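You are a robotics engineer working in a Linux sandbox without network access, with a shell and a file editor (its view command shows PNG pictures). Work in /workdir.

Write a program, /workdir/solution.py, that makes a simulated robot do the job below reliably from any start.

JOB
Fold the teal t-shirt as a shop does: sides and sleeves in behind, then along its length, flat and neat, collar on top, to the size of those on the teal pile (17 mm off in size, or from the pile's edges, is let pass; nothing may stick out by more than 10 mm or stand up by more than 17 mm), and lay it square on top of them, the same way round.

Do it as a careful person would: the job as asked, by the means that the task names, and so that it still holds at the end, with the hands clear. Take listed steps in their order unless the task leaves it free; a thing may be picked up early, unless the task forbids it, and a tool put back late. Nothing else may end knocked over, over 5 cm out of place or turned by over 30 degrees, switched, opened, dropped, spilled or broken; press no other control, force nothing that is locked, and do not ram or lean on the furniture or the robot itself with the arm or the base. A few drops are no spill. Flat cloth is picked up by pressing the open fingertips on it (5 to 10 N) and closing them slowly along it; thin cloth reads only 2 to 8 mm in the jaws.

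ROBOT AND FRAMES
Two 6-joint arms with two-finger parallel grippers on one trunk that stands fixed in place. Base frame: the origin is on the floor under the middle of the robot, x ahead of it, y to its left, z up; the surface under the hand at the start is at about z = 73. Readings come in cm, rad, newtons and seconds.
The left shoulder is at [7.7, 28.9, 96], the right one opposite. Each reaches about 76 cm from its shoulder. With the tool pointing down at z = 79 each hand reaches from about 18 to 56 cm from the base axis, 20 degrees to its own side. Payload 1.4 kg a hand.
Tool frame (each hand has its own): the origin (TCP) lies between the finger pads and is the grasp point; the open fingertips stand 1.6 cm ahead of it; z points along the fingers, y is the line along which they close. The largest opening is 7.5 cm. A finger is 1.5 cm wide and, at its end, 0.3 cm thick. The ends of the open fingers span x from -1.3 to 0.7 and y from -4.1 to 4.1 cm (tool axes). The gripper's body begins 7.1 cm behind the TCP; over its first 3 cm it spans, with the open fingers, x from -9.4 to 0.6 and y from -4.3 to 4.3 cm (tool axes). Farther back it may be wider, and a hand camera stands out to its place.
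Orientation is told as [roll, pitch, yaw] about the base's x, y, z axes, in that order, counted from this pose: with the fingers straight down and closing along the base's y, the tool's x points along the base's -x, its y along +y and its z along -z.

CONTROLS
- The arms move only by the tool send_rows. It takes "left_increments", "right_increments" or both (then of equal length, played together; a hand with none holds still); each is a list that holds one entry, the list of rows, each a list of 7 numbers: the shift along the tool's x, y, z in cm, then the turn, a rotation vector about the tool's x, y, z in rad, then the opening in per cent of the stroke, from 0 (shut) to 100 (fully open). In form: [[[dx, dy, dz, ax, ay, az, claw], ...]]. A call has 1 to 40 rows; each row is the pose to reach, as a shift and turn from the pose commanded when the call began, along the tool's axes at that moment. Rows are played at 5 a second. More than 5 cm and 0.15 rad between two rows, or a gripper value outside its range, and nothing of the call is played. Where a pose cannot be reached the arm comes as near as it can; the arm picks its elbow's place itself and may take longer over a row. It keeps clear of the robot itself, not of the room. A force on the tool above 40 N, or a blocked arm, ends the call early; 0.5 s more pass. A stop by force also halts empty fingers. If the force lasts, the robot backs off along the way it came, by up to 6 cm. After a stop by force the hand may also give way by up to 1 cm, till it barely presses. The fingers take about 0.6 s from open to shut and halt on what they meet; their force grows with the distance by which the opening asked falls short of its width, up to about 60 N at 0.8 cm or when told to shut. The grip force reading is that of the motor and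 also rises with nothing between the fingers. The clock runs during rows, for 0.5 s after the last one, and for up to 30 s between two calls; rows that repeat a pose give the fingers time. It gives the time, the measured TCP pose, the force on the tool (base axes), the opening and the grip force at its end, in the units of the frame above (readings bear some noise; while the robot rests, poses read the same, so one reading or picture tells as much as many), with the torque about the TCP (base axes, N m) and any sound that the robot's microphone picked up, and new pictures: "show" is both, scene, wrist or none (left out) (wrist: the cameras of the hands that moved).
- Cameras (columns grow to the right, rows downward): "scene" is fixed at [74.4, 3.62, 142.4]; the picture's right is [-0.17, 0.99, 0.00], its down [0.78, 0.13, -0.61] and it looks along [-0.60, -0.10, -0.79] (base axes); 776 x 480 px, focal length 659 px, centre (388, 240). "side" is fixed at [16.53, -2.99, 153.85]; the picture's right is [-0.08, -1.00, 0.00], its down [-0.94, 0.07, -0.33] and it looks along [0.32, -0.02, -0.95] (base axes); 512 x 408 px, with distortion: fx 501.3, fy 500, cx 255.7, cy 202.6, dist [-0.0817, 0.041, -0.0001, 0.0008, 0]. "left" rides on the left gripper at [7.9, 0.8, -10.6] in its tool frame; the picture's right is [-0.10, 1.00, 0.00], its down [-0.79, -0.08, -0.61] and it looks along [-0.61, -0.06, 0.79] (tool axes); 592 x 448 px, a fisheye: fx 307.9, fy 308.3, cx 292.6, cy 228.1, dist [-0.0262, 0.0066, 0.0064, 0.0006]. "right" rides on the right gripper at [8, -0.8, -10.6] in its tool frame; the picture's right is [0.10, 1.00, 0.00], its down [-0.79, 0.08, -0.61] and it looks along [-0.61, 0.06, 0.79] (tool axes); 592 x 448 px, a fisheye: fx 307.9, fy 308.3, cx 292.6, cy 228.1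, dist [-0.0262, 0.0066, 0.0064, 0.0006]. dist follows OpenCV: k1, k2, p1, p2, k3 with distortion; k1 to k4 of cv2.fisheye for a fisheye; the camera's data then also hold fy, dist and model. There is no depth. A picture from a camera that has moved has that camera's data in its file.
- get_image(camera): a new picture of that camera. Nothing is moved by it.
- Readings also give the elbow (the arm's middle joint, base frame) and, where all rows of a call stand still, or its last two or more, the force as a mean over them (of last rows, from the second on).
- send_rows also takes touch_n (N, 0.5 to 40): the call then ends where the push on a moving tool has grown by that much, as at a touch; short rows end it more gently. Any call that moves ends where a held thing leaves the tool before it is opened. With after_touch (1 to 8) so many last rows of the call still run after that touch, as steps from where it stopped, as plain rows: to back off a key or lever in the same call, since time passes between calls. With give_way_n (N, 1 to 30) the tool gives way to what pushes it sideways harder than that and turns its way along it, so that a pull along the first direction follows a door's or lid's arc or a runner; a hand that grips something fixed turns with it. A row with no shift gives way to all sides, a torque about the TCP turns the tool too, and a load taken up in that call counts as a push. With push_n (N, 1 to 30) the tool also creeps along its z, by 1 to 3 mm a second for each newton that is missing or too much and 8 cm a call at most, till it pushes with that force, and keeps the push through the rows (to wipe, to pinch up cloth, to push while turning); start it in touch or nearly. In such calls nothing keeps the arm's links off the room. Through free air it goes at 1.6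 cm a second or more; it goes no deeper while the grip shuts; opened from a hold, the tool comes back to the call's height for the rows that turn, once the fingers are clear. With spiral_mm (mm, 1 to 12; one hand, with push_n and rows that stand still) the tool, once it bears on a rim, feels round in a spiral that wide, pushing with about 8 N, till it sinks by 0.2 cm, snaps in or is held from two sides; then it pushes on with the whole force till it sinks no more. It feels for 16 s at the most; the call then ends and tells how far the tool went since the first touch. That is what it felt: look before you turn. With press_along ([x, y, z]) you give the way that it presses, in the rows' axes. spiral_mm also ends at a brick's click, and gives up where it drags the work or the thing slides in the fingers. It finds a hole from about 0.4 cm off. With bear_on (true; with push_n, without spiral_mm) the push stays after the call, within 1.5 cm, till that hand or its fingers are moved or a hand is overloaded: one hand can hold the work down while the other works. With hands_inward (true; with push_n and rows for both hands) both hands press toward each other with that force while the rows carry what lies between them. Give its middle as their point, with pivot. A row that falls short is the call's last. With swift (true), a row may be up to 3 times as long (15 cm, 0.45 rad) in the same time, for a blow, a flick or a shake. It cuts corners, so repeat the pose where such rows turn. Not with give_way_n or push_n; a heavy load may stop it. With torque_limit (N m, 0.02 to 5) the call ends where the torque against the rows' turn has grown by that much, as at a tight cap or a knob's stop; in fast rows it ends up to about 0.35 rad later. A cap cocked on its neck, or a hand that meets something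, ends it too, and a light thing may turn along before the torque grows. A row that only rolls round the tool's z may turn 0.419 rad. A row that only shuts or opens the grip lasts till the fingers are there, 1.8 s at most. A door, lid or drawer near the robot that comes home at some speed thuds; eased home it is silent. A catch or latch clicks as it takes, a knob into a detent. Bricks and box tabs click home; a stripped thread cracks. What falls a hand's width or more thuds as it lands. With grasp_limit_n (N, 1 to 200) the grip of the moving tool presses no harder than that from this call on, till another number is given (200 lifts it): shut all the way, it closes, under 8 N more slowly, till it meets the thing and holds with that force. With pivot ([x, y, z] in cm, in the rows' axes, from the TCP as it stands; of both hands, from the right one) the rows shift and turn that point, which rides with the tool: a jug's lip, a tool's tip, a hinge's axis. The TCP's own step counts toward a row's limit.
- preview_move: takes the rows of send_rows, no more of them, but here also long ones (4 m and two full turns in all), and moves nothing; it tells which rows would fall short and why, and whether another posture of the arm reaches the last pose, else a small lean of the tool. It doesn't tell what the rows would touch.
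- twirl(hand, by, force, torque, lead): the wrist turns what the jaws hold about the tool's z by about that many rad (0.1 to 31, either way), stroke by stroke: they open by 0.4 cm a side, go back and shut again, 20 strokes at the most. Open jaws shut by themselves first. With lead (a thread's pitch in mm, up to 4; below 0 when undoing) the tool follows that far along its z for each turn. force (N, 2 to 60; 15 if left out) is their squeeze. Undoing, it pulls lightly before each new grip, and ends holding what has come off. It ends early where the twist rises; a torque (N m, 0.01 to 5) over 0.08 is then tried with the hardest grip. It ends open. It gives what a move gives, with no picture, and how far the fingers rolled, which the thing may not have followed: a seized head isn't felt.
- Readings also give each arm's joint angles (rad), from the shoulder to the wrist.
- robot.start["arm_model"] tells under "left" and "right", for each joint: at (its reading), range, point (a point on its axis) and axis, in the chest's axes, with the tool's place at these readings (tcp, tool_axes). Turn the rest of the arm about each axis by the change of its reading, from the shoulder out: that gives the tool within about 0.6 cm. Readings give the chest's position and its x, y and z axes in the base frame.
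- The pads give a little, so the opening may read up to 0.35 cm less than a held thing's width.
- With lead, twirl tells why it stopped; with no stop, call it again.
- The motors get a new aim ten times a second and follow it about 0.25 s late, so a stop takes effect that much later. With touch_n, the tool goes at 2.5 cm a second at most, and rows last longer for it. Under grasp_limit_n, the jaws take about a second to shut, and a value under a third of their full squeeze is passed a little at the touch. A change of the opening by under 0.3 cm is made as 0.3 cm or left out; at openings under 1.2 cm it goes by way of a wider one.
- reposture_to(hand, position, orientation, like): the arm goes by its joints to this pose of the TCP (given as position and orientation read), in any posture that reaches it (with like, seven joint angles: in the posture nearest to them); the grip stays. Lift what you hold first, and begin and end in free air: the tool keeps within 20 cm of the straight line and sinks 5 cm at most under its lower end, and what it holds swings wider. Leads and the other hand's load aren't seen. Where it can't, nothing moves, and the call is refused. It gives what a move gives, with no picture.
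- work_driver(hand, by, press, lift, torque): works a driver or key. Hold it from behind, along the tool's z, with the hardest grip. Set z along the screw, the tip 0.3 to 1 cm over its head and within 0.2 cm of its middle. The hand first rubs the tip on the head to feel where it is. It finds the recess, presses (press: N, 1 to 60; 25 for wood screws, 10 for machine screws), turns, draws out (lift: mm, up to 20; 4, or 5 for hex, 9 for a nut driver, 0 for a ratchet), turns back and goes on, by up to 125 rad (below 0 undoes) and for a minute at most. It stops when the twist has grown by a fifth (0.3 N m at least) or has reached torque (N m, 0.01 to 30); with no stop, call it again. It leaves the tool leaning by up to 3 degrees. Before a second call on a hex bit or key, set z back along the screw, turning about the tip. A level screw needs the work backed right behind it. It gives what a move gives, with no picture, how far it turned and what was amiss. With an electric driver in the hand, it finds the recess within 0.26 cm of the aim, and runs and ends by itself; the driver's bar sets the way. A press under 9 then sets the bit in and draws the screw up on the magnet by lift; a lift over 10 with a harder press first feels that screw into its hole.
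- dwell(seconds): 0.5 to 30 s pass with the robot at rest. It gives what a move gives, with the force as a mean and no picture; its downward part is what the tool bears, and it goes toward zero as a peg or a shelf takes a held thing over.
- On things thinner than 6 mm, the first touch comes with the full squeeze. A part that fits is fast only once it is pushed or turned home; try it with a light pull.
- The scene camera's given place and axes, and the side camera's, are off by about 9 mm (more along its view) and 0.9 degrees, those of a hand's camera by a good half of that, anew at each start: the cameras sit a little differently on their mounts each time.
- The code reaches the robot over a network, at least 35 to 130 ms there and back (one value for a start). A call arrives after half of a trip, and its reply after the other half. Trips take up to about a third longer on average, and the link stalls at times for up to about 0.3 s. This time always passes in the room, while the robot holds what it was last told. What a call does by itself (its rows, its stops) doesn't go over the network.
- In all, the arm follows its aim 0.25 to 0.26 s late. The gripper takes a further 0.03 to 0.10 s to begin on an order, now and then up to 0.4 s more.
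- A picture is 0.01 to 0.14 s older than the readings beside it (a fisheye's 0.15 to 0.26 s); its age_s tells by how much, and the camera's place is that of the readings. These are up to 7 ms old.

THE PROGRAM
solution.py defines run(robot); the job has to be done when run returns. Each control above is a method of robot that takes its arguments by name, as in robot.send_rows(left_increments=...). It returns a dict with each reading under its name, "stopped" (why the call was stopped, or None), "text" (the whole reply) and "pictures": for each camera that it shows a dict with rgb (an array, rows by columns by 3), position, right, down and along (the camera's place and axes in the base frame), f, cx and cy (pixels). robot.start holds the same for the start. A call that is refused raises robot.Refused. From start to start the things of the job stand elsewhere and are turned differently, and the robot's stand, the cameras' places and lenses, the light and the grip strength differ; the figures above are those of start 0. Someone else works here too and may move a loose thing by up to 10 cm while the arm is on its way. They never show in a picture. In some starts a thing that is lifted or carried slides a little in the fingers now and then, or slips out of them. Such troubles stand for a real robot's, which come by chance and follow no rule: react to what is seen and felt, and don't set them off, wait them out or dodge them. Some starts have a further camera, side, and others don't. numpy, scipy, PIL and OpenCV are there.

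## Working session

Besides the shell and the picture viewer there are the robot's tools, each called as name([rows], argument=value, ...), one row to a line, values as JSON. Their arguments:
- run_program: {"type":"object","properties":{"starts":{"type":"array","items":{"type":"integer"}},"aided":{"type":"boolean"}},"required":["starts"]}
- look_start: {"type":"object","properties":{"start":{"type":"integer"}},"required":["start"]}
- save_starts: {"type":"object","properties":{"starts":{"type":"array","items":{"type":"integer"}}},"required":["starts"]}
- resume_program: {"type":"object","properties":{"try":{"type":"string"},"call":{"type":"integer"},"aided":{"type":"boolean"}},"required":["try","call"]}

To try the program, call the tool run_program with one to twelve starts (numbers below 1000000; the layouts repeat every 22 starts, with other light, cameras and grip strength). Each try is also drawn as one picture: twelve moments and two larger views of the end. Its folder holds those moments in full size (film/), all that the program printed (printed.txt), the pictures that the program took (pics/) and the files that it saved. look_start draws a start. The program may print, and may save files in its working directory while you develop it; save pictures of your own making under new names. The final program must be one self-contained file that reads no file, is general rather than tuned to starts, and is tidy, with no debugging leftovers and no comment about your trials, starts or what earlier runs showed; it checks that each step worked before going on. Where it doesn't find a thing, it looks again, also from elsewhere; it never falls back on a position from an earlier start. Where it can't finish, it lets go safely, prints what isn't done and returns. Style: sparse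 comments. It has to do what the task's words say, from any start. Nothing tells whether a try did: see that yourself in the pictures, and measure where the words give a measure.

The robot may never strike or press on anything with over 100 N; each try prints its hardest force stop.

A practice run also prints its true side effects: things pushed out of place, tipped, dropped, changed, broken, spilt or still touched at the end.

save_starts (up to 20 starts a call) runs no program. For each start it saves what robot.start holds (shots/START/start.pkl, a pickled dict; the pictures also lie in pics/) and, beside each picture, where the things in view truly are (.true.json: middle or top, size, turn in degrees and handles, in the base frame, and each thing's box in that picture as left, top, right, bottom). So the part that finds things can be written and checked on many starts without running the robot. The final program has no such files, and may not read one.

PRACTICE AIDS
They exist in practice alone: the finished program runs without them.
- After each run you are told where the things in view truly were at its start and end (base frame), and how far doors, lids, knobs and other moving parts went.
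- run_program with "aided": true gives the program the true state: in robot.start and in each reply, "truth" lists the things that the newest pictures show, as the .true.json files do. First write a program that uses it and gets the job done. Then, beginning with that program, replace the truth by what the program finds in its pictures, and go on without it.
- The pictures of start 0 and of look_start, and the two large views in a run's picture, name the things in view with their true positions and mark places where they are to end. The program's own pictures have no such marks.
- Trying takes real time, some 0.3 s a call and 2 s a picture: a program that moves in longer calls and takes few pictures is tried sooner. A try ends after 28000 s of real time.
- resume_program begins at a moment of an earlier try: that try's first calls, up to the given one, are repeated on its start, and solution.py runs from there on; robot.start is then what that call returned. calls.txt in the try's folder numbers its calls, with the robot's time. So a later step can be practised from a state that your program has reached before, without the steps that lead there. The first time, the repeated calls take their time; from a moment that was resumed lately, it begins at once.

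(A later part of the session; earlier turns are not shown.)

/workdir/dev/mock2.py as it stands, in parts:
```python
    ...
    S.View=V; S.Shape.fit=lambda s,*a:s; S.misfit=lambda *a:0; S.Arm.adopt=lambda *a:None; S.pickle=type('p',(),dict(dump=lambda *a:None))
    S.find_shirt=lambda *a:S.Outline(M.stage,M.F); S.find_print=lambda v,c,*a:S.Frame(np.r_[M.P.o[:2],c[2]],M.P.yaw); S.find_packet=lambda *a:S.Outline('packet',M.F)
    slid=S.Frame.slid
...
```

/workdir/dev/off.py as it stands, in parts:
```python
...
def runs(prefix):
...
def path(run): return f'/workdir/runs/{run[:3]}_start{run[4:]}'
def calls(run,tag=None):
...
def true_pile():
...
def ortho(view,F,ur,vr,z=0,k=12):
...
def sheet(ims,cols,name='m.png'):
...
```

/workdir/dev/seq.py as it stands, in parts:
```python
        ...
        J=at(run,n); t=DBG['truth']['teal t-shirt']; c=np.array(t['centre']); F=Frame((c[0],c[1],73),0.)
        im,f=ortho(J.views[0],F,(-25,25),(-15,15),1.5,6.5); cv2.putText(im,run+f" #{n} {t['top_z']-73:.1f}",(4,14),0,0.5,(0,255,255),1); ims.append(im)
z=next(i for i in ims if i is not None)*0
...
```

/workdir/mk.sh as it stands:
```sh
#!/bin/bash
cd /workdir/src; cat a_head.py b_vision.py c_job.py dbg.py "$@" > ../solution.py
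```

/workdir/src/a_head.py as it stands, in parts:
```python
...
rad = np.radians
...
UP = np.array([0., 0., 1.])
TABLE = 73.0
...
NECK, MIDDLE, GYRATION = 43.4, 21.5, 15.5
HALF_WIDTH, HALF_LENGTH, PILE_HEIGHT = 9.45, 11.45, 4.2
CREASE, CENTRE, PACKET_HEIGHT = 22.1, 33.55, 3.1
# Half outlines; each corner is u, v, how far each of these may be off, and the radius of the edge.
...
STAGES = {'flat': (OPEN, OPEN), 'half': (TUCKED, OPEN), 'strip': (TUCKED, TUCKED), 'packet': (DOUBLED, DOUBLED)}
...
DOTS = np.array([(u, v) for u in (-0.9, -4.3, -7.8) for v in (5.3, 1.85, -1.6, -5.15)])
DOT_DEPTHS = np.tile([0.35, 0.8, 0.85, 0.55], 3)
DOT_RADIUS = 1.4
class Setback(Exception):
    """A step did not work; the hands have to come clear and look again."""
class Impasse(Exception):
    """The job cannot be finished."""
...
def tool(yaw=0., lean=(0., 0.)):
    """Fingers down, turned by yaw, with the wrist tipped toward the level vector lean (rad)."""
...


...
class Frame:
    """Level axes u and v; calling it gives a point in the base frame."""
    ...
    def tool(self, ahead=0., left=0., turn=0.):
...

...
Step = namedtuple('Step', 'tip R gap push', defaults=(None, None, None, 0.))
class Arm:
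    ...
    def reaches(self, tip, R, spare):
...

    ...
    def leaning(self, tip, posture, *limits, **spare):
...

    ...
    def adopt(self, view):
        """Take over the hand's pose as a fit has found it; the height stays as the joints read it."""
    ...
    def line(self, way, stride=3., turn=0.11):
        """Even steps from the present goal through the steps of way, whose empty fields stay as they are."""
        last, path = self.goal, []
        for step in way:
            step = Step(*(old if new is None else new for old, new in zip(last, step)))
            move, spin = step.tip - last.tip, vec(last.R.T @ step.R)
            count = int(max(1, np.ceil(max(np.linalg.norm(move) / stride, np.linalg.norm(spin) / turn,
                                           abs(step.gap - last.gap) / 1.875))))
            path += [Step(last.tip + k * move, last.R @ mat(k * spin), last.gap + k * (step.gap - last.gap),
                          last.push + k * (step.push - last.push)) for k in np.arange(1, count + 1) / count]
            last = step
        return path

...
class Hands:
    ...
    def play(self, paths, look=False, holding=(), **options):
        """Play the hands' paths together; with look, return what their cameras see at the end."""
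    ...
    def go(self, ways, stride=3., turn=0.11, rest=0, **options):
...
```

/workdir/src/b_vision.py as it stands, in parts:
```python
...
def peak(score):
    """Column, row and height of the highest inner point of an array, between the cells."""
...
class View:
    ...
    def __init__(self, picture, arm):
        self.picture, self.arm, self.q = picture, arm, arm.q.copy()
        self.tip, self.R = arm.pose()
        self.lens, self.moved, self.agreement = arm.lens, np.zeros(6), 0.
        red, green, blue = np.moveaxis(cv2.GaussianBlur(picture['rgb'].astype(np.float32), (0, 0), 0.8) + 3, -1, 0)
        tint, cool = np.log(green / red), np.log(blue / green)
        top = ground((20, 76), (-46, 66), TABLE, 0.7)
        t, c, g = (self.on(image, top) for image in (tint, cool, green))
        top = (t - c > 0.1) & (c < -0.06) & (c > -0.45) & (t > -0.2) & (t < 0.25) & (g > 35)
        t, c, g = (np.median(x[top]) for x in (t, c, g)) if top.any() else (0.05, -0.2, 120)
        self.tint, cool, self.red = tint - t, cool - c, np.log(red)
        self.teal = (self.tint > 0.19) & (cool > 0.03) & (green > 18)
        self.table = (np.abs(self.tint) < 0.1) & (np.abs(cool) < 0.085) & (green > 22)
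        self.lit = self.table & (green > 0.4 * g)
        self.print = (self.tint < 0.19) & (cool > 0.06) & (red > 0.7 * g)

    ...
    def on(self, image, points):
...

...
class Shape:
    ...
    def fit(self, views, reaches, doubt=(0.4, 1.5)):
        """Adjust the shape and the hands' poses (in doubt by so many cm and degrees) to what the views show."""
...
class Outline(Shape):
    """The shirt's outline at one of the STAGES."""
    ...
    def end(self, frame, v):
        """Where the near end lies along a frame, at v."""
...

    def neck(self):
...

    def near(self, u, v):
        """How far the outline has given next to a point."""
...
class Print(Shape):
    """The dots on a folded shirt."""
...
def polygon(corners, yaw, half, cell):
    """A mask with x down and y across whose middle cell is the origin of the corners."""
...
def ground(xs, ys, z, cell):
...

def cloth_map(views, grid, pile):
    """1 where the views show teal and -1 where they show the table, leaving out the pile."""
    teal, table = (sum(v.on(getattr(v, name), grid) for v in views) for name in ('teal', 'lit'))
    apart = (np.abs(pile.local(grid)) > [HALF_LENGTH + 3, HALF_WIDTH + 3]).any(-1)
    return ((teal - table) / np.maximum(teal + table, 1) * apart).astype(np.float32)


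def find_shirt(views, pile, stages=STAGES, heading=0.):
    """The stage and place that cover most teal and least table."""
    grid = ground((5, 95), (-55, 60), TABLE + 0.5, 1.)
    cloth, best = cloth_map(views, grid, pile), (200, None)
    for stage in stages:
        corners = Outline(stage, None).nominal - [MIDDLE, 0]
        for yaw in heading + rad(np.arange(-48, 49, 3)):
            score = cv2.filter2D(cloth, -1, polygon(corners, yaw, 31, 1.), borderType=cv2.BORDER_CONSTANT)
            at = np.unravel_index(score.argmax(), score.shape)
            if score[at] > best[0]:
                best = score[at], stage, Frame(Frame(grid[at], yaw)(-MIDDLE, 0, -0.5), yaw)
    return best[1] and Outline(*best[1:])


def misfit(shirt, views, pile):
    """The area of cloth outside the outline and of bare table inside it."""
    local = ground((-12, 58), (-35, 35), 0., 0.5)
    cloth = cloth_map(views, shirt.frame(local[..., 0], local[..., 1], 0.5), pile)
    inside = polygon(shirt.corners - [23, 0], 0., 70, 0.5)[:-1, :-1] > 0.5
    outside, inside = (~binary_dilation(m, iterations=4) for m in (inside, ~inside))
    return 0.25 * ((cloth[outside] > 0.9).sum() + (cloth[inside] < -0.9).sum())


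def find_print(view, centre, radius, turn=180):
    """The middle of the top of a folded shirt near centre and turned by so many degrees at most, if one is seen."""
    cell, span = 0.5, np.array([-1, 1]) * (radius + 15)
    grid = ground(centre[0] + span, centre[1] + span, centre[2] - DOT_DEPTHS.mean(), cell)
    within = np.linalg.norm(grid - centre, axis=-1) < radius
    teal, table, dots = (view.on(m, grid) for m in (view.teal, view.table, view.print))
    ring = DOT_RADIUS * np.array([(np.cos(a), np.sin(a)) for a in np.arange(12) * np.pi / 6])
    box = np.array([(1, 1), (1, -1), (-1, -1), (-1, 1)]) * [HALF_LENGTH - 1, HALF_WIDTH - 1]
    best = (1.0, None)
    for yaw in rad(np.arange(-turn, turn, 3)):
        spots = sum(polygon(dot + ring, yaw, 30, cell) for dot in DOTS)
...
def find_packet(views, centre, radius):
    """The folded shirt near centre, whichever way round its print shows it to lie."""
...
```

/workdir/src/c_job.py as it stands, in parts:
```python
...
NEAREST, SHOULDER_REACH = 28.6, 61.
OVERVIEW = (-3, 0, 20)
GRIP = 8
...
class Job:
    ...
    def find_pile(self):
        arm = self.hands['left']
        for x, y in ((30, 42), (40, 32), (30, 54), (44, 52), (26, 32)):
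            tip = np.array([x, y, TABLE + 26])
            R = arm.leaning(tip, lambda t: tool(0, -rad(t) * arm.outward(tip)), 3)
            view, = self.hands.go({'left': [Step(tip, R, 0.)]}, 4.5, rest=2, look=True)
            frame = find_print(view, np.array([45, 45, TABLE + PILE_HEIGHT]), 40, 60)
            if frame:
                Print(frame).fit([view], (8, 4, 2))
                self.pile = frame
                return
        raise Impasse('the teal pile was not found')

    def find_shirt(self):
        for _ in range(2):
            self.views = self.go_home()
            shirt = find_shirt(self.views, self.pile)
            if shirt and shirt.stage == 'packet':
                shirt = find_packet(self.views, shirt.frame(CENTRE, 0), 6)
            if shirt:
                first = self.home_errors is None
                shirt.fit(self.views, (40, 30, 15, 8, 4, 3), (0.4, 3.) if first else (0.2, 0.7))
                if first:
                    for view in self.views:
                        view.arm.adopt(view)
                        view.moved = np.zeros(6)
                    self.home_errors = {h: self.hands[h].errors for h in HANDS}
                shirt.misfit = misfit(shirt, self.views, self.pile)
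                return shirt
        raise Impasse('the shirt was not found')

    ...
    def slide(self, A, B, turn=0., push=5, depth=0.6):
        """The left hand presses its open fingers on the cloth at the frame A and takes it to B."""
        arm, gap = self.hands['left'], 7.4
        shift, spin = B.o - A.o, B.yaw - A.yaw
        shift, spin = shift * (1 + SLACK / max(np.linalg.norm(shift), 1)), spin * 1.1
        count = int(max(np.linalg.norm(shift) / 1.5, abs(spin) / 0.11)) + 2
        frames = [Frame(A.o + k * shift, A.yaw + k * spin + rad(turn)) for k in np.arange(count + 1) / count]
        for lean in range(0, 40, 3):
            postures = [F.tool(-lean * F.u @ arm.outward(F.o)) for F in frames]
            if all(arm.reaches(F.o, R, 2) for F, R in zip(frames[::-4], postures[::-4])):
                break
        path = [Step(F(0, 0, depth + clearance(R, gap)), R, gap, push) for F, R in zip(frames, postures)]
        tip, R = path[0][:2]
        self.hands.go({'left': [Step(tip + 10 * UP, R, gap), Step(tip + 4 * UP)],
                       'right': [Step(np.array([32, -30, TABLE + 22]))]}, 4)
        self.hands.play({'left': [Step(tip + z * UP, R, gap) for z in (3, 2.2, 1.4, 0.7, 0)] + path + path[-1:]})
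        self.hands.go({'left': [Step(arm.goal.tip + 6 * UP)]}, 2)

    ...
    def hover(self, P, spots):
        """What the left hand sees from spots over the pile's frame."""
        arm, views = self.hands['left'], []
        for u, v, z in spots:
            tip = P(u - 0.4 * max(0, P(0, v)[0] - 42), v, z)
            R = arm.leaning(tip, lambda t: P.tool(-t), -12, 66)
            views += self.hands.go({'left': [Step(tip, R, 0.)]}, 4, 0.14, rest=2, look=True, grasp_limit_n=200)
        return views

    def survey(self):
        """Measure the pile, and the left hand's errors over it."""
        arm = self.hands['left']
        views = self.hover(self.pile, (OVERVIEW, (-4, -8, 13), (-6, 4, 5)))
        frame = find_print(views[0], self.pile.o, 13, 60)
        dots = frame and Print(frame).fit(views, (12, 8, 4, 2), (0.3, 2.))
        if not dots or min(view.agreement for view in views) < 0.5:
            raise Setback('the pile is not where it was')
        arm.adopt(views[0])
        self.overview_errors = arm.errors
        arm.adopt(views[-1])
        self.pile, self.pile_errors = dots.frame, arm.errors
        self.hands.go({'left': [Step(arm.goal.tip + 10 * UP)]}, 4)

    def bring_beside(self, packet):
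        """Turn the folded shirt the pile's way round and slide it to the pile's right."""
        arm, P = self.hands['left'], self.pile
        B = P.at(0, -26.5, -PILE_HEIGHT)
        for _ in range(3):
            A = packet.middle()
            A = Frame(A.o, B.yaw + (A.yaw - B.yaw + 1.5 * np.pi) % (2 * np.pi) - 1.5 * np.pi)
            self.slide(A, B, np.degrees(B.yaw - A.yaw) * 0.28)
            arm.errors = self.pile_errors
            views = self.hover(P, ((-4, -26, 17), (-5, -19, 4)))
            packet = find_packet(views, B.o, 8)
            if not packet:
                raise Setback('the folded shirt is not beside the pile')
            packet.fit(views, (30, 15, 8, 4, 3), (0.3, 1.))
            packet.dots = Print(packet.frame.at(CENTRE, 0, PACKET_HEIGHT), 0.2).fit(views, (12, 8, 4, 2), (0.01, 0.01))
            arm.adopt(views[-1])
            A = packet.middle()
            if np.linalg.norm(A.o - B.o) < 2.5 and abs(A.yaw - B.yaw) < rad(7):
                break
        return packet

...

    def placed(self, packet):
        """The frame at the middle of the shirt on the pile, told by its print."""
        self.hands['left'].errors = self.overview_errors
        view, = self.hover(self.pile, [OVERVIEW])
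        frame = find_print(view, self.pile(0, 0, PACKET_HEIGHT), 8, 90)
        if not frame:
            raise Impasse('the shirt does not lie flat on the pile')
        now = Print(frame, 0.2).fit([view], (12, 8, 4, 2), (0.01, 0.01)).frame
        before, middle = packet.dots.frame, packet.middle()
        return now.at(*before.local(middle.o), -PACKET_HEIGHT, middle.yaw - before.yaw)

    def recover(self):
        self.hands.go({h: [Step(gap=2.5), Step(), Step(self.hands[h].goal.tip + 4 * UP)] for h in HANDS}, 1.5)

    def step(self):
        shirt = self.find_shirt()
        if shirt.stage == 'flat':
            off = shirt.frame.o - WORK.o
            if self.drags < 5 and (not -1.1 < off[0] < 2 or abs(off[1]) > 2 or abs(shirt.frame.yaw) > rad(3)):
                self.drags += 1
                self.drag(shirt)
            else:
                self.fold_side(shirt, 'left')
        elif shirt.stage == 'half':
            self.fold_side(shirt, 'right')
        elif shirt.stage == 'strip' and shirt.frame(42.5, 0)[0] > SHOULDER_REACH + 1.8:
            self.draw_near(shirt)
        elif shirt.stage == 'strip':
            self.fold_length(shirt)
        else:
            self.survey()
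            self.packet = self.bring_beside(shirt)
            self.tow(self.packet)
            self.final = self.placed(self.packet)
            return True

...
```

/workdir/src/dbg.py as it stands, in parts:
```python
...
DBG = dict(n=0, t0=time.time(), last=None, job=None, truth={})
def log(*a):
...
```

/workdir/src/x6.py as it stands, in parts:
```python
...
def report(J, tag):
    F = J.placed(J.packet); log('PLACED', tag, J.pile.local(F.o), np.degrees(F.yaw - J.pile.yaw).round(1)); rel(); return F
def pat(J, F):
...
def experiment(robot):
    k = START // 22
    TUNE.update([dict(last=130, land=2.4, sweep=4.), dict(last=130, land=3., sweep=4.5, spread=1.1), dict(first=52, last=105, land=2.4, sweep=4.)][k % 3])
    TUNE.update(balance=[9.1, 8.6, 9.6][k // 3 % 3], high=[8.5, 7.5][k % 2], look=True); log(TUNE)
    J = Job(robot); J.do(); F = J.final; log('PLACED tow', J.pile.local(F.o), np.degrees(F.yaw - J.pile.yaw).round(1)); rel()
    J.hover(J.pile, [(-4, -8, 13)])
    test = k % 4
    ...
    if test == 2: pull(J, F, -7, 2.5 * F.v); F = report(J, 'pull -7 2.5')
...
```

```bash
cd /workdir; python3 - <<'E'
import re
def sub(f,a,b):
    s=open(f).read(); assert s.count(a)==1,(f,a,s.count(a)); open(f,'w').write(s.replace(a,b))
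A,B,C='src/a_head.py','src/b_vision.py','src/c_job.py'
sub(A,"""                                           abs(step.gap - last.gap) / 1.875))))""","""                                           abs(step.gap - last.gap) / 1.875, (step.push - last.push) / 1.8))))""")
sub(A,"22.1, 33.55, 3.1","22.1, 33.55, 2.4")
sub(B,"(red > 0.7 * g)","(red > 0.4 * g)")
s=open(B).read(); i=s.index('def cloth_map'); 
s=s[:i]+'''def cloth_map(views, grid, pile):
    """1 where the views show teal and -1 where they show the table, and the print; the pile is left out."""
    teal, table, dots = (sum(v.on(getattr(v, name), grid) for v in views) for name in ('teal', 'lit', 'print'))
    apart = (np.abs(pile.local(grid)) > [HALF_LENGTH + 3, HALF_WIDTH + 3]).any(-1)
    return (teal - table) / np.maximum(teal + table, 1) * apart, dots / len(views) * apart


def box(near, far, half):
    return np.array([(near, half), (far, half), (far, -half), (near, -half)])


def search(grid, yaws, layers):
    """The best score and frame; layers(yaw) gives pairs of a map over the grid and a mask to lay on it."""
    found = []
    for yaw in yaws:
        score = sum(cv2.filter2D(image.astype(np.float32), -1, mask, borderType=cv2.BORDER_CONSTANT)
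                    for image, mask in layers(yaw))
        at = np.unravel_index(score.argmax(), score.shape)
        found.append((score[at], Frame(grid[at], yaw)))
    return max(found, key=lambda pair: pair[0])


def find_shirt(views, pile, stages=STAGES):
    """The stage and place that cover most teal and least table; the print tells a folded shirt's way round."""
    grid = ground((5, 95), (-55, 70), TABLE + 1, 1.)
    cloth, dots = cloth_map(views, grid, pile)
    best, shirt = 200, None
    for stage in stages:
        folded = stage == 'packet'
        middle = CENTRE if folded else MIDDLE
        corners = Outline(stage, None).nominal - [middle, 0]

        def layers(yaw):
            yield cloth, polygon(corners, yaw, 31, 1.)
            if folded:
                yield dots, polygon(box(-10, 1, 7), yaw, 15, 1.) - polygon(box(1, 12, 7), yaw, 15, 1.)

        score, frame = search(grid, rad(np.arange(-180, 180, 4) if folded else np.arange(-48, 49, 3)), layers)
        if score > best:
            best, shirt = score, Outline(stage, frame.at(-middle, 0, -1))
    return shirt


def misfit(shirt, views, pile):
    """The area of cloth outside the outline and of bare table inside it."""
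    local = ground((-12, 58), (-35, 35), 0., 0.5)
    cloth, _ = cloth_map(views, shirt.frame(local[..., 0], local[..., 1], 0.5), pile)
    inside = polygon(shirt.corners - [23, 0], 0., 70, 0.5)[:-1, :-1] > 0.5
    outside, inside = (~binary_dilation(m, iterations=4) for m in (inside, ~inside))
    return 0.25 * ((cloth[outside] > 0.9).sum() + (cloth[inside] < -0.9).sum())


def find_pile(view, centre, radius):
    """The middle of the pile's top, if its print is seen near centre."""
    cell, span = 0.5, np.array([-1, 1]) * (radius + 12)
    grid = ground(centre[0] + span, centre[1] + span, TABLE + PILE_HEIGHT - DOT_DEPTHS.mean(), cell)
    teal, table, dots = (view.on(m, grid) for m in (view.teal, view.table, view.print))
    ring = DOT_RADIUS * np.array([(np.cos(a), np.sin(a)) for a in np.arange(12) * np.pi / 6])

    def layers(yaw):
        spots = sum(polygon(dot + ring, yaw, 30, cell) for dot in DOTS)
        plain = polygon(box(1 - HALF_LENGTH, HALF_LENGTH - 1, HALF_WIDTH - 1), yaw, 30, cell) - spots
        return (dots - teal, spots / spots.sum()), (teal - table - dots, plain / plain.sum())

    score, frame = search(grid, rad(np.arange(-60, 61, 3)), layers)
    return frame.at(0, 0, DOT_DEPTHS.mean()) if score > 1 else None


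def chest(view, frame, margin=0.):
    """The colours on the printed part of the folded shirt, seen from straight above."""
    local = ground((-9.5 - margin, 3 + margin), (-7.5 - margin, 7.5 + margin), 0., 0.25)
    return view.on(np.clip(view.tint, -0.4, 0.4), frame(local[..., 0], local[..., 1], PACKET_HEIGHT))


def find_again(pattern, view, near, margin=10.):
    """The frame of the folded shirt whose chest looked like pattern, and how well it matches."""
    found = []
    for turn in rad(np.arange(-45, 46)):
        frame = near.at(0, 0, 0, turn)
        col, row, score = peak(cv2.matchTemplate(chest(view, frame, margin), pattern, cv2.TM_CCOEFF_NORMED))
        found.append((score, frame.at(0.25 * row - margin, 0.25 * col - margin)))
    return max(found, key=lambda pair: pair[0])


'''
open(B,'w').write(s)
sub(C,"find_print(view, np.array([45, 45, TABLE + PILE_HEIGHT]), 40, 60)","find_pile(view, (45, 45), 40)")
sub(C,"""            if shirt and shirt.stage == 'packet':
                shirt = find_packet(self.views, shirt.frame(CENTRE, 0), 6)
""","")
sub(C,"OVERVIEW = (-3, 0, 20)","OVERVIEW = (-6, 0, 20)")
sub(C,'''        """What the left hand sees from spots over the pile's frame."""
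        arm, views = self.hands['left'], []
        for u, v, z in spots:
            tip = P(u - 0.4 * max(0, P(0, v)[0] - 42), v, z)
            R = arm.leaning(tip, lambda t: P.tool(-t), -12, 66)
            views += self.hands.go({'left': [Step(tip, R, 0.)]}, 4, 0.14, rest=2, look=True, grasp_limit_n=200)
''','''        """What the left hand sees when it points at spots of a frame, each from its distance."""
        arm, views = self.hands['left'], []
        for u, v, distance in spots:
            for lean in range(-12, 60, 3):
                R = P.tool(-lean)
                tip = P(u, v) - distance * R[:, 2]
                if arm.reaches(tip, R, 1.5):
                    break
            views += self.hands.go({'left': [Step(tip, R, 0.)]}, 4, 0.14, rest=2, look=True, grasp_limit_n=200)
''')
sub(C,"(OVERVIEW, (-4, -8, 13), (-6, 4, 5))","(OVERVIEW, (-5, -8, 13), (-3, 5, 5))")
sub(C,"find_print(views[0], self.pile.o, 13, 60)","find_pile(views[0], self.pile.o, 13)")
sub(C,"""        if not dots or min(view.agreement for view in views) < 0.5:
            raise Setback('the pile""","""        if not dots or min(view.agreement for view in views) < 0.3:
            raise Setback('the pile""")
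sub(C,"""            views = self.hover(P, ((-4, -26, 17), (-5, -19, 4)))
            packet = find_packet(views, B.o, 8)
""","""            views = self.hover(B, (OVERVIEW, (-4, 7.5, 8)))
            packet = find_shirt(views, P, ['packet'])
""")
sub(C,"""            packet.dots = Print(packet.frame.at(CENTRE, 0, PACKET_HEIGHT), 0.2).fit(views, (12, 8, 4, 2), (0.01, 0.01))
            arm.adopt(views[-1])
            A = packet.middle()
""","""            arm.adopt(views[-1])
            A = packet.middle()
            self.pattern = chest(views[0], A)
""")
s=open(C).read(); i,j=s.index("    def placed("),s.index("    def recover(")
s=s[:i]+'''    def placed(self):
        """The frame at the middle of the shirt on the pile, told by its print."""
        self.hands['left'].errors = self.overview_errors
        view, = self.hover(self.pile, [OVERVIEW])
        score, frame = find_again(self.pattern, view, self.pile)
        frame.score = score
        if score < 0.4:
            raise Impasse('the shirt does not lie flat on the pile')
        return frame

'''+s[j:]
s=s.replace("self.placed(self.packet)","self.placed()")
s=s.replace("""        self.hands.play({'left': [Step(tip + z * UP, R, gap) for z in (3, 2.2, 1.4, 0.7, 0)] + path + path[-1:]})""",
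"""        self.hands.play({'left': arm.line([Step(tip), path[0]], 0.8) + path[1:] + path[-1:]})""")
open(C,'w').write(s)
X='src/x6.py'
sub(X,"F = J.placed(J.packet); log('PLACED', tag,","F = J.placed(); log('PLACED', tag, round(float(F.score), 2),")
sub(X,"log('PLACED tow',","log('PLACED tow', round(float(F.score), 2),")
M='dev/mock2.py'
sub(M,"S.find_print=lambda v,c,*a:S.Frame(np.r_[M.P.o[:2],c[2]],M.P.yaw); S.find_packet=lambda *a:S.Outline('packet',M.F)","S.find_pile=lambda *a:M.P; S.chest=lambda *a:0; S.find_again=lambda *a:(1,M.P.at(0,0))")
E
./mk.sh x6.py
cat > dev/t16.py <<'E'
exec(open('/workdir/dev/off.py').read())
import time
ims=[]
for run in runs('025'):
    k=calls(run,'fold_length')[-1]; hs=calls(run,'hover')
    # pile
    J=at(run,calls(run,'find_pile')[-1]); T=true_pile(); f=find_pile(J.views[0],(45,45),40); print(run,'pile',f and T.local(f.o),end=' ')
    vs=[at(run,n).views[0] for n in hs[:3]]; f=find_pile(vs[0],T.o,13); d=Print(f).fit(vs,(12,8,4,2),(0.3,2.)); print([round(v.agreement,2) for v in vs],T.local(d.frame.o),np.degrees(d.frame.yaw-T.yaw).round(1))
    gs=[c for c in calls(run,'go_home')]
    sets=[[n] for n in gs if n<k]+[[n] for n in gs if n>k][:2]+([hs[3:5]] if run[4:] in ('0','129','175','247') else [])
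    for ns in sets:
        views=sum((at(run,n).views for n in ns),[]); t=DBG['truth']['teal t-shirt']; c=np.array(t['centre']); nk=np.array(t['neck']); t0=time.time()
        s=find_shirt(views,T); t1=time.time()-t0
        if not s: print('   ',ns,None); continue
        s.fit(views,(40,30,15,8,4,3),(0.2,0.7) if len(ns)==1 else (0.3,1))
        if s.stage!='packet': print('   ',ns,s.stage,(s.neck()-nk)[:2].round(1),end=';'); continue
        A=s.middle(); print('\n   ',ns,s.stage,'com',A.local(c).round(1),'neck',A.local(nk).round(1),'corners',A.local(np.array(t['corners'])).round(1).tolist(),'end',round(s.end(A,0),1),[round(v.agreement,2) for v in views],f'{t1:.1f}s',end='')
    print()
E
python3 dev/t16.py
```

```text
025_0 pile [-0.26 -1.45] [1.0, 1.0, 0.67] [-0.03  0.36] 0.5
    [2] flat [0.2 0.2];    [5] flat [0.6 0.1];    [12] half [0.3 0. ];    [19] strip [0.4 0.1];    [23] strip [0.4 0.2];
    [33] packet com [-1.4  0.5] neck [10.1  0.2] corners [[9.8, -8.2], [9.3, 10.3], [-10.3, 10.4], [-10.9, -9.6]] end -11.1 [np.float64(0.93), np.float64(0.93)] 0.3s
    [44] packet com [-1.   0.5] neck [10.4  0.8] corners [[-9.9, 10.5], [-10.4, -9.3], [10.8, -7.1], [9.5, 9.7]] end -11.5 [np.float64(0.88), np.float64(0.88)] 0.3s
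    [41, 42] packet com [-1.4  0.7] neck [10.   1.2] corners [[-10.6, 10.4], [-10.6, -9.4], [10.5, -6.7], [8.9, 10.1]] end -11.6 [np.float64(0.93), np.float64(0.91)] 0.3s
025_25 pile [0.56 0.43] [1.0, 1.0, 0.83] [-0.34 -0.16] -0.1
    [2] flat [-0.1 -0.2];    [5] flat [ 0.9 -0.5];    [12] half [ 0.3 -0.2];    [20] strip [ 0.4 -0.2];    [24] strip [ 0.2 -0.1];
    [34] packet com [-1.3 -0.1] neck [10.3 -0.2] corners [[10.0, -9.7], [9.9, 8.4], [-10.7, 9.4], [-11.3, -9.4]] end -11.2 [np.float64(0.96), np.float64(0.96)] 0.3s
    [39] packet com [-1.4 -0. ] neck [10.2 -0.3] corners [[9.9, -9.8], [10.0, 8.3], [-10.7, 9.5], [-11.4, -9.3]] end -11.2 [np.float64(0.96), np.float64(0.96)] 0.3s
025_48 pile [-0.66 -0.1 ] [1.0, 1.0, 0.83] [-0.11  0.  ] 0.4
    [2] flat [0.4 0.2];    [5] flat [1.  0.2];    [8] flat [1.2 0.1];    [15] half [ 0.7 -0.2];    [22] strip [0.7 0. ];    [26] strip [ 0.7 -0.1];
    [35] packet com [-1.8  0.1] neck [10.5 -0.2] corners [[-11.6, -8.7], [10.3, -8.3], [9.4, 8.7], [-11.3, 9.0]] end -11.5 [np.float64(0.96), np.float64(0.95)] 0.3s
    [40] packet com [-1.6  0.2] neck [10.7 -0.2] corners [[-11.4, -8.6], [10.5, -8.3], [9.7, 8.7], [-11.0, 9.0]] end -11.6 [np.float64(0.96), np.float64(0.88)] 0.3s
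025_77 pile [-0.32 -0.43] [1.0, 1.0, 0.5] [0.25 0.52] 0.4
    [3] flat [ 0.3 -0.3];    [6] flat [ 0.5 -0.6];    [13] half [ 0.3 -0.5];    [20] strip [ 0.4 -0.3];    [24] strip [-0.2 -0.4];
    [33] packet com [-1.6  0.2] neck [10.4  0.4] corners [[9.6, -8.0], [9.6, 9.5], [-10.9, 8.9], [-11.1, -9.7]] end -11.3 [np.float64(0.96), np.float64(0.9)] 0.3s
    [38] packet com [-1.4  0.3] neck [10.6  0.5] corners [[9.8, -7.9], [9.7, 9.6], [-10.7, 9.1], [-10.9, -9.5]] end -11.3 [np.float64(0.95), np.float64(0.91)] 0.3s
025_100 pile [-0.3   1.58] [1.0, 1.0, 0.75] [-0.07  0.32] 0.7
    [2] flat [ 0.4 -0.4];    [5] flat [ 0.5 -0.1];    [12] half [ 0.5 -0.3];    [20] strip [ 0.4 -0.2];    [24] strip [ 0.2 -0.2];
    [33] packet com [-1.8 -0.5] neck [10.4 -1. ] corners [[-10.8, -9.7], [9.0, -9.7], [10.2, 8.3], [-11.2, 8.8]] end -11.3 [np.float64(0.92), np.float64(0.96)] 0.3s
    [38] packet com [-1.8 -0.4] neck [10.4 -0.9] corners [[-10.7, -9.6], [9.1, -9.6], [10.2, 8.4], [-11.2, 8.9]] end -11.3 [np.float64(0.95), np.float64(0.96)] 0.3s
025_129 pile [-0.96  0.34] [1.0, 1.0, 0.75] [-0.27 -0.43] -0.2
    [2] flat [0.3 0.4];    [5] flat [0.7 0.2];    [12] half [ 1.1 -0. ];    [19] strip [1.4 0. ];    [23] strip [0.9 0.2];
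    [32] packet com [-0.8 -0.1] neck [9.8 0.9] corners [[-10.5, -8.5], [9.8, -8.4], [9.3, 9.2], [-9.9, 9.3]] end -10.7 [np.float64(0.93), np.float64(0.93)] 0.3s
    [44] packet com [-1.6  0.4] neck [10.3  1.3] corners [[8.3, 9.7], [-10.5, 9.7], [-11.5, -7.3], [9.8, -7.4]] end -12.0 [np.float64(0.94), np.float64(0.91)] 0.3s
    [41, 42] packet com [-1.2  0.1] neck [10.6  1.3] corners [[8.4, 9.6], [-10.3, 9.2], [-10.9, -7.8], [10.3, -7.5]] end -11.5 [np.float64(0.93), np.float64(0.91)] 0.3s
025_149 pile [-0.54  1.4 ] [0.67, 1.0, 0.75] [-0.46  0.06] 0.3
    [2] flat [-0.1  0.2];    [5] flat [ 0.6 -0. ];    [12] half [ 0.5 -0.2];    [19] strip [0.5 0. ];    [23] strip [ 0.4 -0. ];
    [32] packet com [-1.1 -0.7] neck [11.  -0.4] corners [[9.1, -9.1], [10.1, 7.8], [-10.4, 9.1], [-10.9, -8.8]] end -11.4 [np.float64(0.89), np.float64(0.81)] 0.3s
    [37] packet com [-1.  -0.5] neck [11.1 -0.1] corners [[9.4, -8.8], [10.2, 8.1], [-10.2, 9.3], [-10.6, -8.6]] end -11.5 [np.float64(0.89), np.float64(0.81)] 0.3s
025_175 pile [-0.4   0.49] [1.0, 1.0, 0.67] [0.13 0.42] 0.4
    [2] flat [ 0.3 -0.2];    [5] flat [ 0.4 -0.3];    [12] half [ 0.4 -0.2];    [19] strip [ 0.4 -0.2];    [23] strip [-0.2 -0.1];    [28] strip [ 0.4 -0.2];
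    [38] packet com [-1.7  0. ] neck [10.8 -0.9] corners [[-11.5, -8.8], [10.8, -8.4], [9.8, 8.7], [-11.4, 9.0]] end -11.9 [np.float64(0.96), np.float64(0.95)] 0.3s
    [49] packet com [-1.9  0.3] neck [10.5 -0.3] corners [[-11.6, 9.3], [-11.5, -8.3], [10.6, -7.3], [9.3, 7.7]] end -12.5 [np.float64(0.91), np.float64(0.88)] 0.3s
    [46, 47] packet com [-1.9 -0. ] neck [10.4 -0.6] corners [[-11.6, 9.0], [-11.6, -8.6], [10.6, -7.6], [9.3, 7.4]] end -12.3 [np.float64(0.91), np.float64(0.88)] 0.3s
025_184 pile [-1.3   0.87] [1.0, 1.0, 0.67] [-0.06 -0.16] 0.9
    [2] flat [-0.1 -1.1];    [5] flat [ 0.8 -0.7];    [8] flat [ 0.9 -0.5];    [15] half [ 0.4 -0.4];    [22] strip [ 0.5 -0.4];    [26] strip [ 0.5 -0.5];    [31] strip [ 0.9 -0.4];    [35] strip [ 0.3 -0.4];
    [44] packet com [-1.9 -0.2] neck [10.6  0.1] corners [[-12.2, -8.7], [9.9, -7.7], [9.2, 8.2], [-12.1, 9.0]] end -11.7 [np.float64(0.96), np.float64(0.9)] 0.3s
    [49] packet com [-1.9 -0.1] neck [10.6  0.1] corners [[-12.2, -8.6], [9.9, -7.7], [9.3, 8.1], [-12.0, 9.1]] end -11.7 [np.float64(0.96), np.float64(0.86)] 0.3s
025_207 pile [-1.37 -0.78] [1.0, 1.0, 0.75] [-0.05 -0.82] 0.3
    [2] flat [0.5 0.1];    [5] flat [1.3 0.4];    [8] flat [1.3 0.1];    [15] half [ 0.6 -0. ];    [24] strip [0.6 0.1];    [28] strip [0.6 0. ];    [33] strip [ 0.8 -0. ];
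    [43] packet com [-1.6  0.5] neck [10.7  0.2] corners [[-10.6, -9.6], [10.5, -7.9], [9.5, 8.7], [-11.3, 9.8]] end -11.4 [np.float64(0.94), np.float64(0.89)] 0.3s
    [48] packet com [-1.6  0.4] neck [10.8  0.1] corners [[-10.6, -9.6], [10.5, -8.0], [9.6, 8.6], [-11.2, 9.8]] end -11.4 [np.float64(0.9), np.float64(0.86)] 0.3s
025_235 pile [-1.14 -0.83] [1.0, 1.0, 0.58] [ 0.5  -0.71] 0.6
    [2] flat [0.2 0. ];    [5] flat [1.  0.1];    [12] half [ 0.9 -0.1];    [19] strip [ 0.9 -0.1];    [23] strip [0.5 0.1];
    [32] packet com [-1.2  1. ] neck [10.   0.2] corners [[-10.0, -8.3], [10.6, -8.6], [8.9, 8.8], [-11.2, 9.2]] end -10.9 [np.float64(0.92), np.float64(0.95)] 0.4s
    [37] packet com [-1.1  1. ] neck [10.   0.2] corners [[-10.0, -8.3], [10.7, -8.6], [9.0, 8.8], [-11.1, 9.2]] end -10.9 [np.float64(0.91), np.float64(0.92)] 0.4s
025_247 pile [-1.27 -0.59] [1.0, 1.0, 0.67] [0.18 0.05] -0.7
    [2] flat [-0.   0.4];    [5] flat [0.5 0.1];    [13] half [ 0.3 -0.1];    [21] strip [ 0.5 -0.1];    [25] strip [ 0.1 -0.1];
    [34] packet com [-1.9  0.3] neck [10.9  0.3] corners [[9.0, -8.4], [9.9, 8.6], [-11.3, 9.8], [-11.9, -9.2]] end -11.9 [np.float64(0.95), np.float64(0.95)] 0.4s
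    [45] packet com [-2.5  0.6] neck [10.3  0.9] corners [[-11.6, 10.3], [-12.7, -8.2], [8.6, -7.8], [11.5, 5.6]] end -11.9 [np.float64(0.9), np.float64(0.92)] 0.4s
    [42, 43] packet com [-2.2  0. ] neck [10.7  0.7] corners [[-11.5, 9.4], [-12.0, -9.1], [9.2, -8.0], [11.7, 5.5]] end -12.3 [np.float64(0.96), np.float64(0.91)] 0.4s
```

```bash
cd /workdir; sed -i 's/balance=\[9.1, 8.6, 9.6\]/balance=[9.7, 9.3, 10.1]/' src/x6.py; ./mk.sh x6.py; python3 dev/mock2.py q 0 48 77 149 207 2>&1 | grep -vE 'pinch|fold_|PLACED' | cut -c1-160; python3 dev/seq.py 025_0,025_25,025_48,025_77,025_100,025_129 1 1 >/dev/null; cat > dev/t20.py <<'E'
exec(open('/workdir/dev/off.py').read())
ims=[]
for run in runs(sys.argv[1]):
    k=calls(run,'fold_length')[-1]; gs=[c for c in calls(run,'go_home') if c<k]; tops=[]
    for n in gs:
        J=at(run,n); t=DBG['truth']['teal t-shirt']; tops.append(round(t['top_z']-73,1))
    print(run,tops)
    c=np.array(t['centre']); F=Frame((c[0],c[1],73),0.)
    im,f=ortho(J.views[0],F,(-26,23),(-12.5,12.5),1,12); cv2.putText(im,run+f" #{n} {t['top_z']-73:.1f}",(4,14),0,0.5,(0,255,255),1); ims.append(im)
sheet(ims,6)
E
python3 dev/t20.py 025
```

```text
== 0 #57 hover t=157.4
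== 48 #64 hover t=176.6
#59 pull t=158.0 gap 52.2 at 10/11 stand 6.7 elbow 32
#62 pat t=170.0 gap 51.8 at 38/40 stand -0.4 swift elbow 51
== 77 #61 hover t=166.6
#36 survey t=94.0 gap 50.2 at 2/3 stand 21.9 swift elbow 30
#38 slide t=108.2 gap 15.6 at 0/40 stand 12.4 swift elbow 23
#39 slide t=109.8 gap 41.0 at 0/5 stand 17.4 elbow 23
#40 slide t=111.0 gap 41.9 at 2/3 stand 17.4 swift elbow 23
#41 hover t=114.0 gap 35.5 at 6/12 stand 17.4 swift elbow 29
#56 pull t=147.8 gap 51.7 at 10/11 stand 17.4 elbow 24
== 149 #60 hover t=165.8
#36 survey t=96.2 gap 51.2 at 2/3 stand 21.4 swift elbow 35 lean 7
#55 pull t=147.2 gap 52.1 at 10/11 stand 11.7 swift elbow 24 lean 41
#58 pat t=159.2 gap 51.8 at 38/40 stand 0.9 swift elbow 45
== 207 #58 hover t=160.8
025_0 [0.8, 0.8, 2.6, 2.6, 2.6]
025_25 [1.0, 1.1, 3.1, 3.5, 3.5]
025_48 [0.8, 1.8, 0.8, 3.0, 2.7, 2.7]
025_77 [0.8, 1.0, 2.7, 2.9, 2.9]
025_100 [0.8, 0.8, 2.2, 3.0, 3.0]
025_129 [0.8, 0.8, 3.3, 3.2, 3.3]
025_149 [0.8, 0.8, 2.6, 3.0, 3.0]
025_175 [0.8, 0.8, 3.7, 2.8, 2.8, 2.5]
025_184 [0.8, 0.8, 0.8, 2.7, 2.7, 2.7, 2.7, 2.7]
025_207 [0.8, 0.9, 0.8, 2.7, 3.0, 2.8, 2.8]
025_235 [0.8, 0.8, 3.3, 3.1, 3.3]
025_247 [0.8, 0.8, 3.2, 3.4, 3.4]
```

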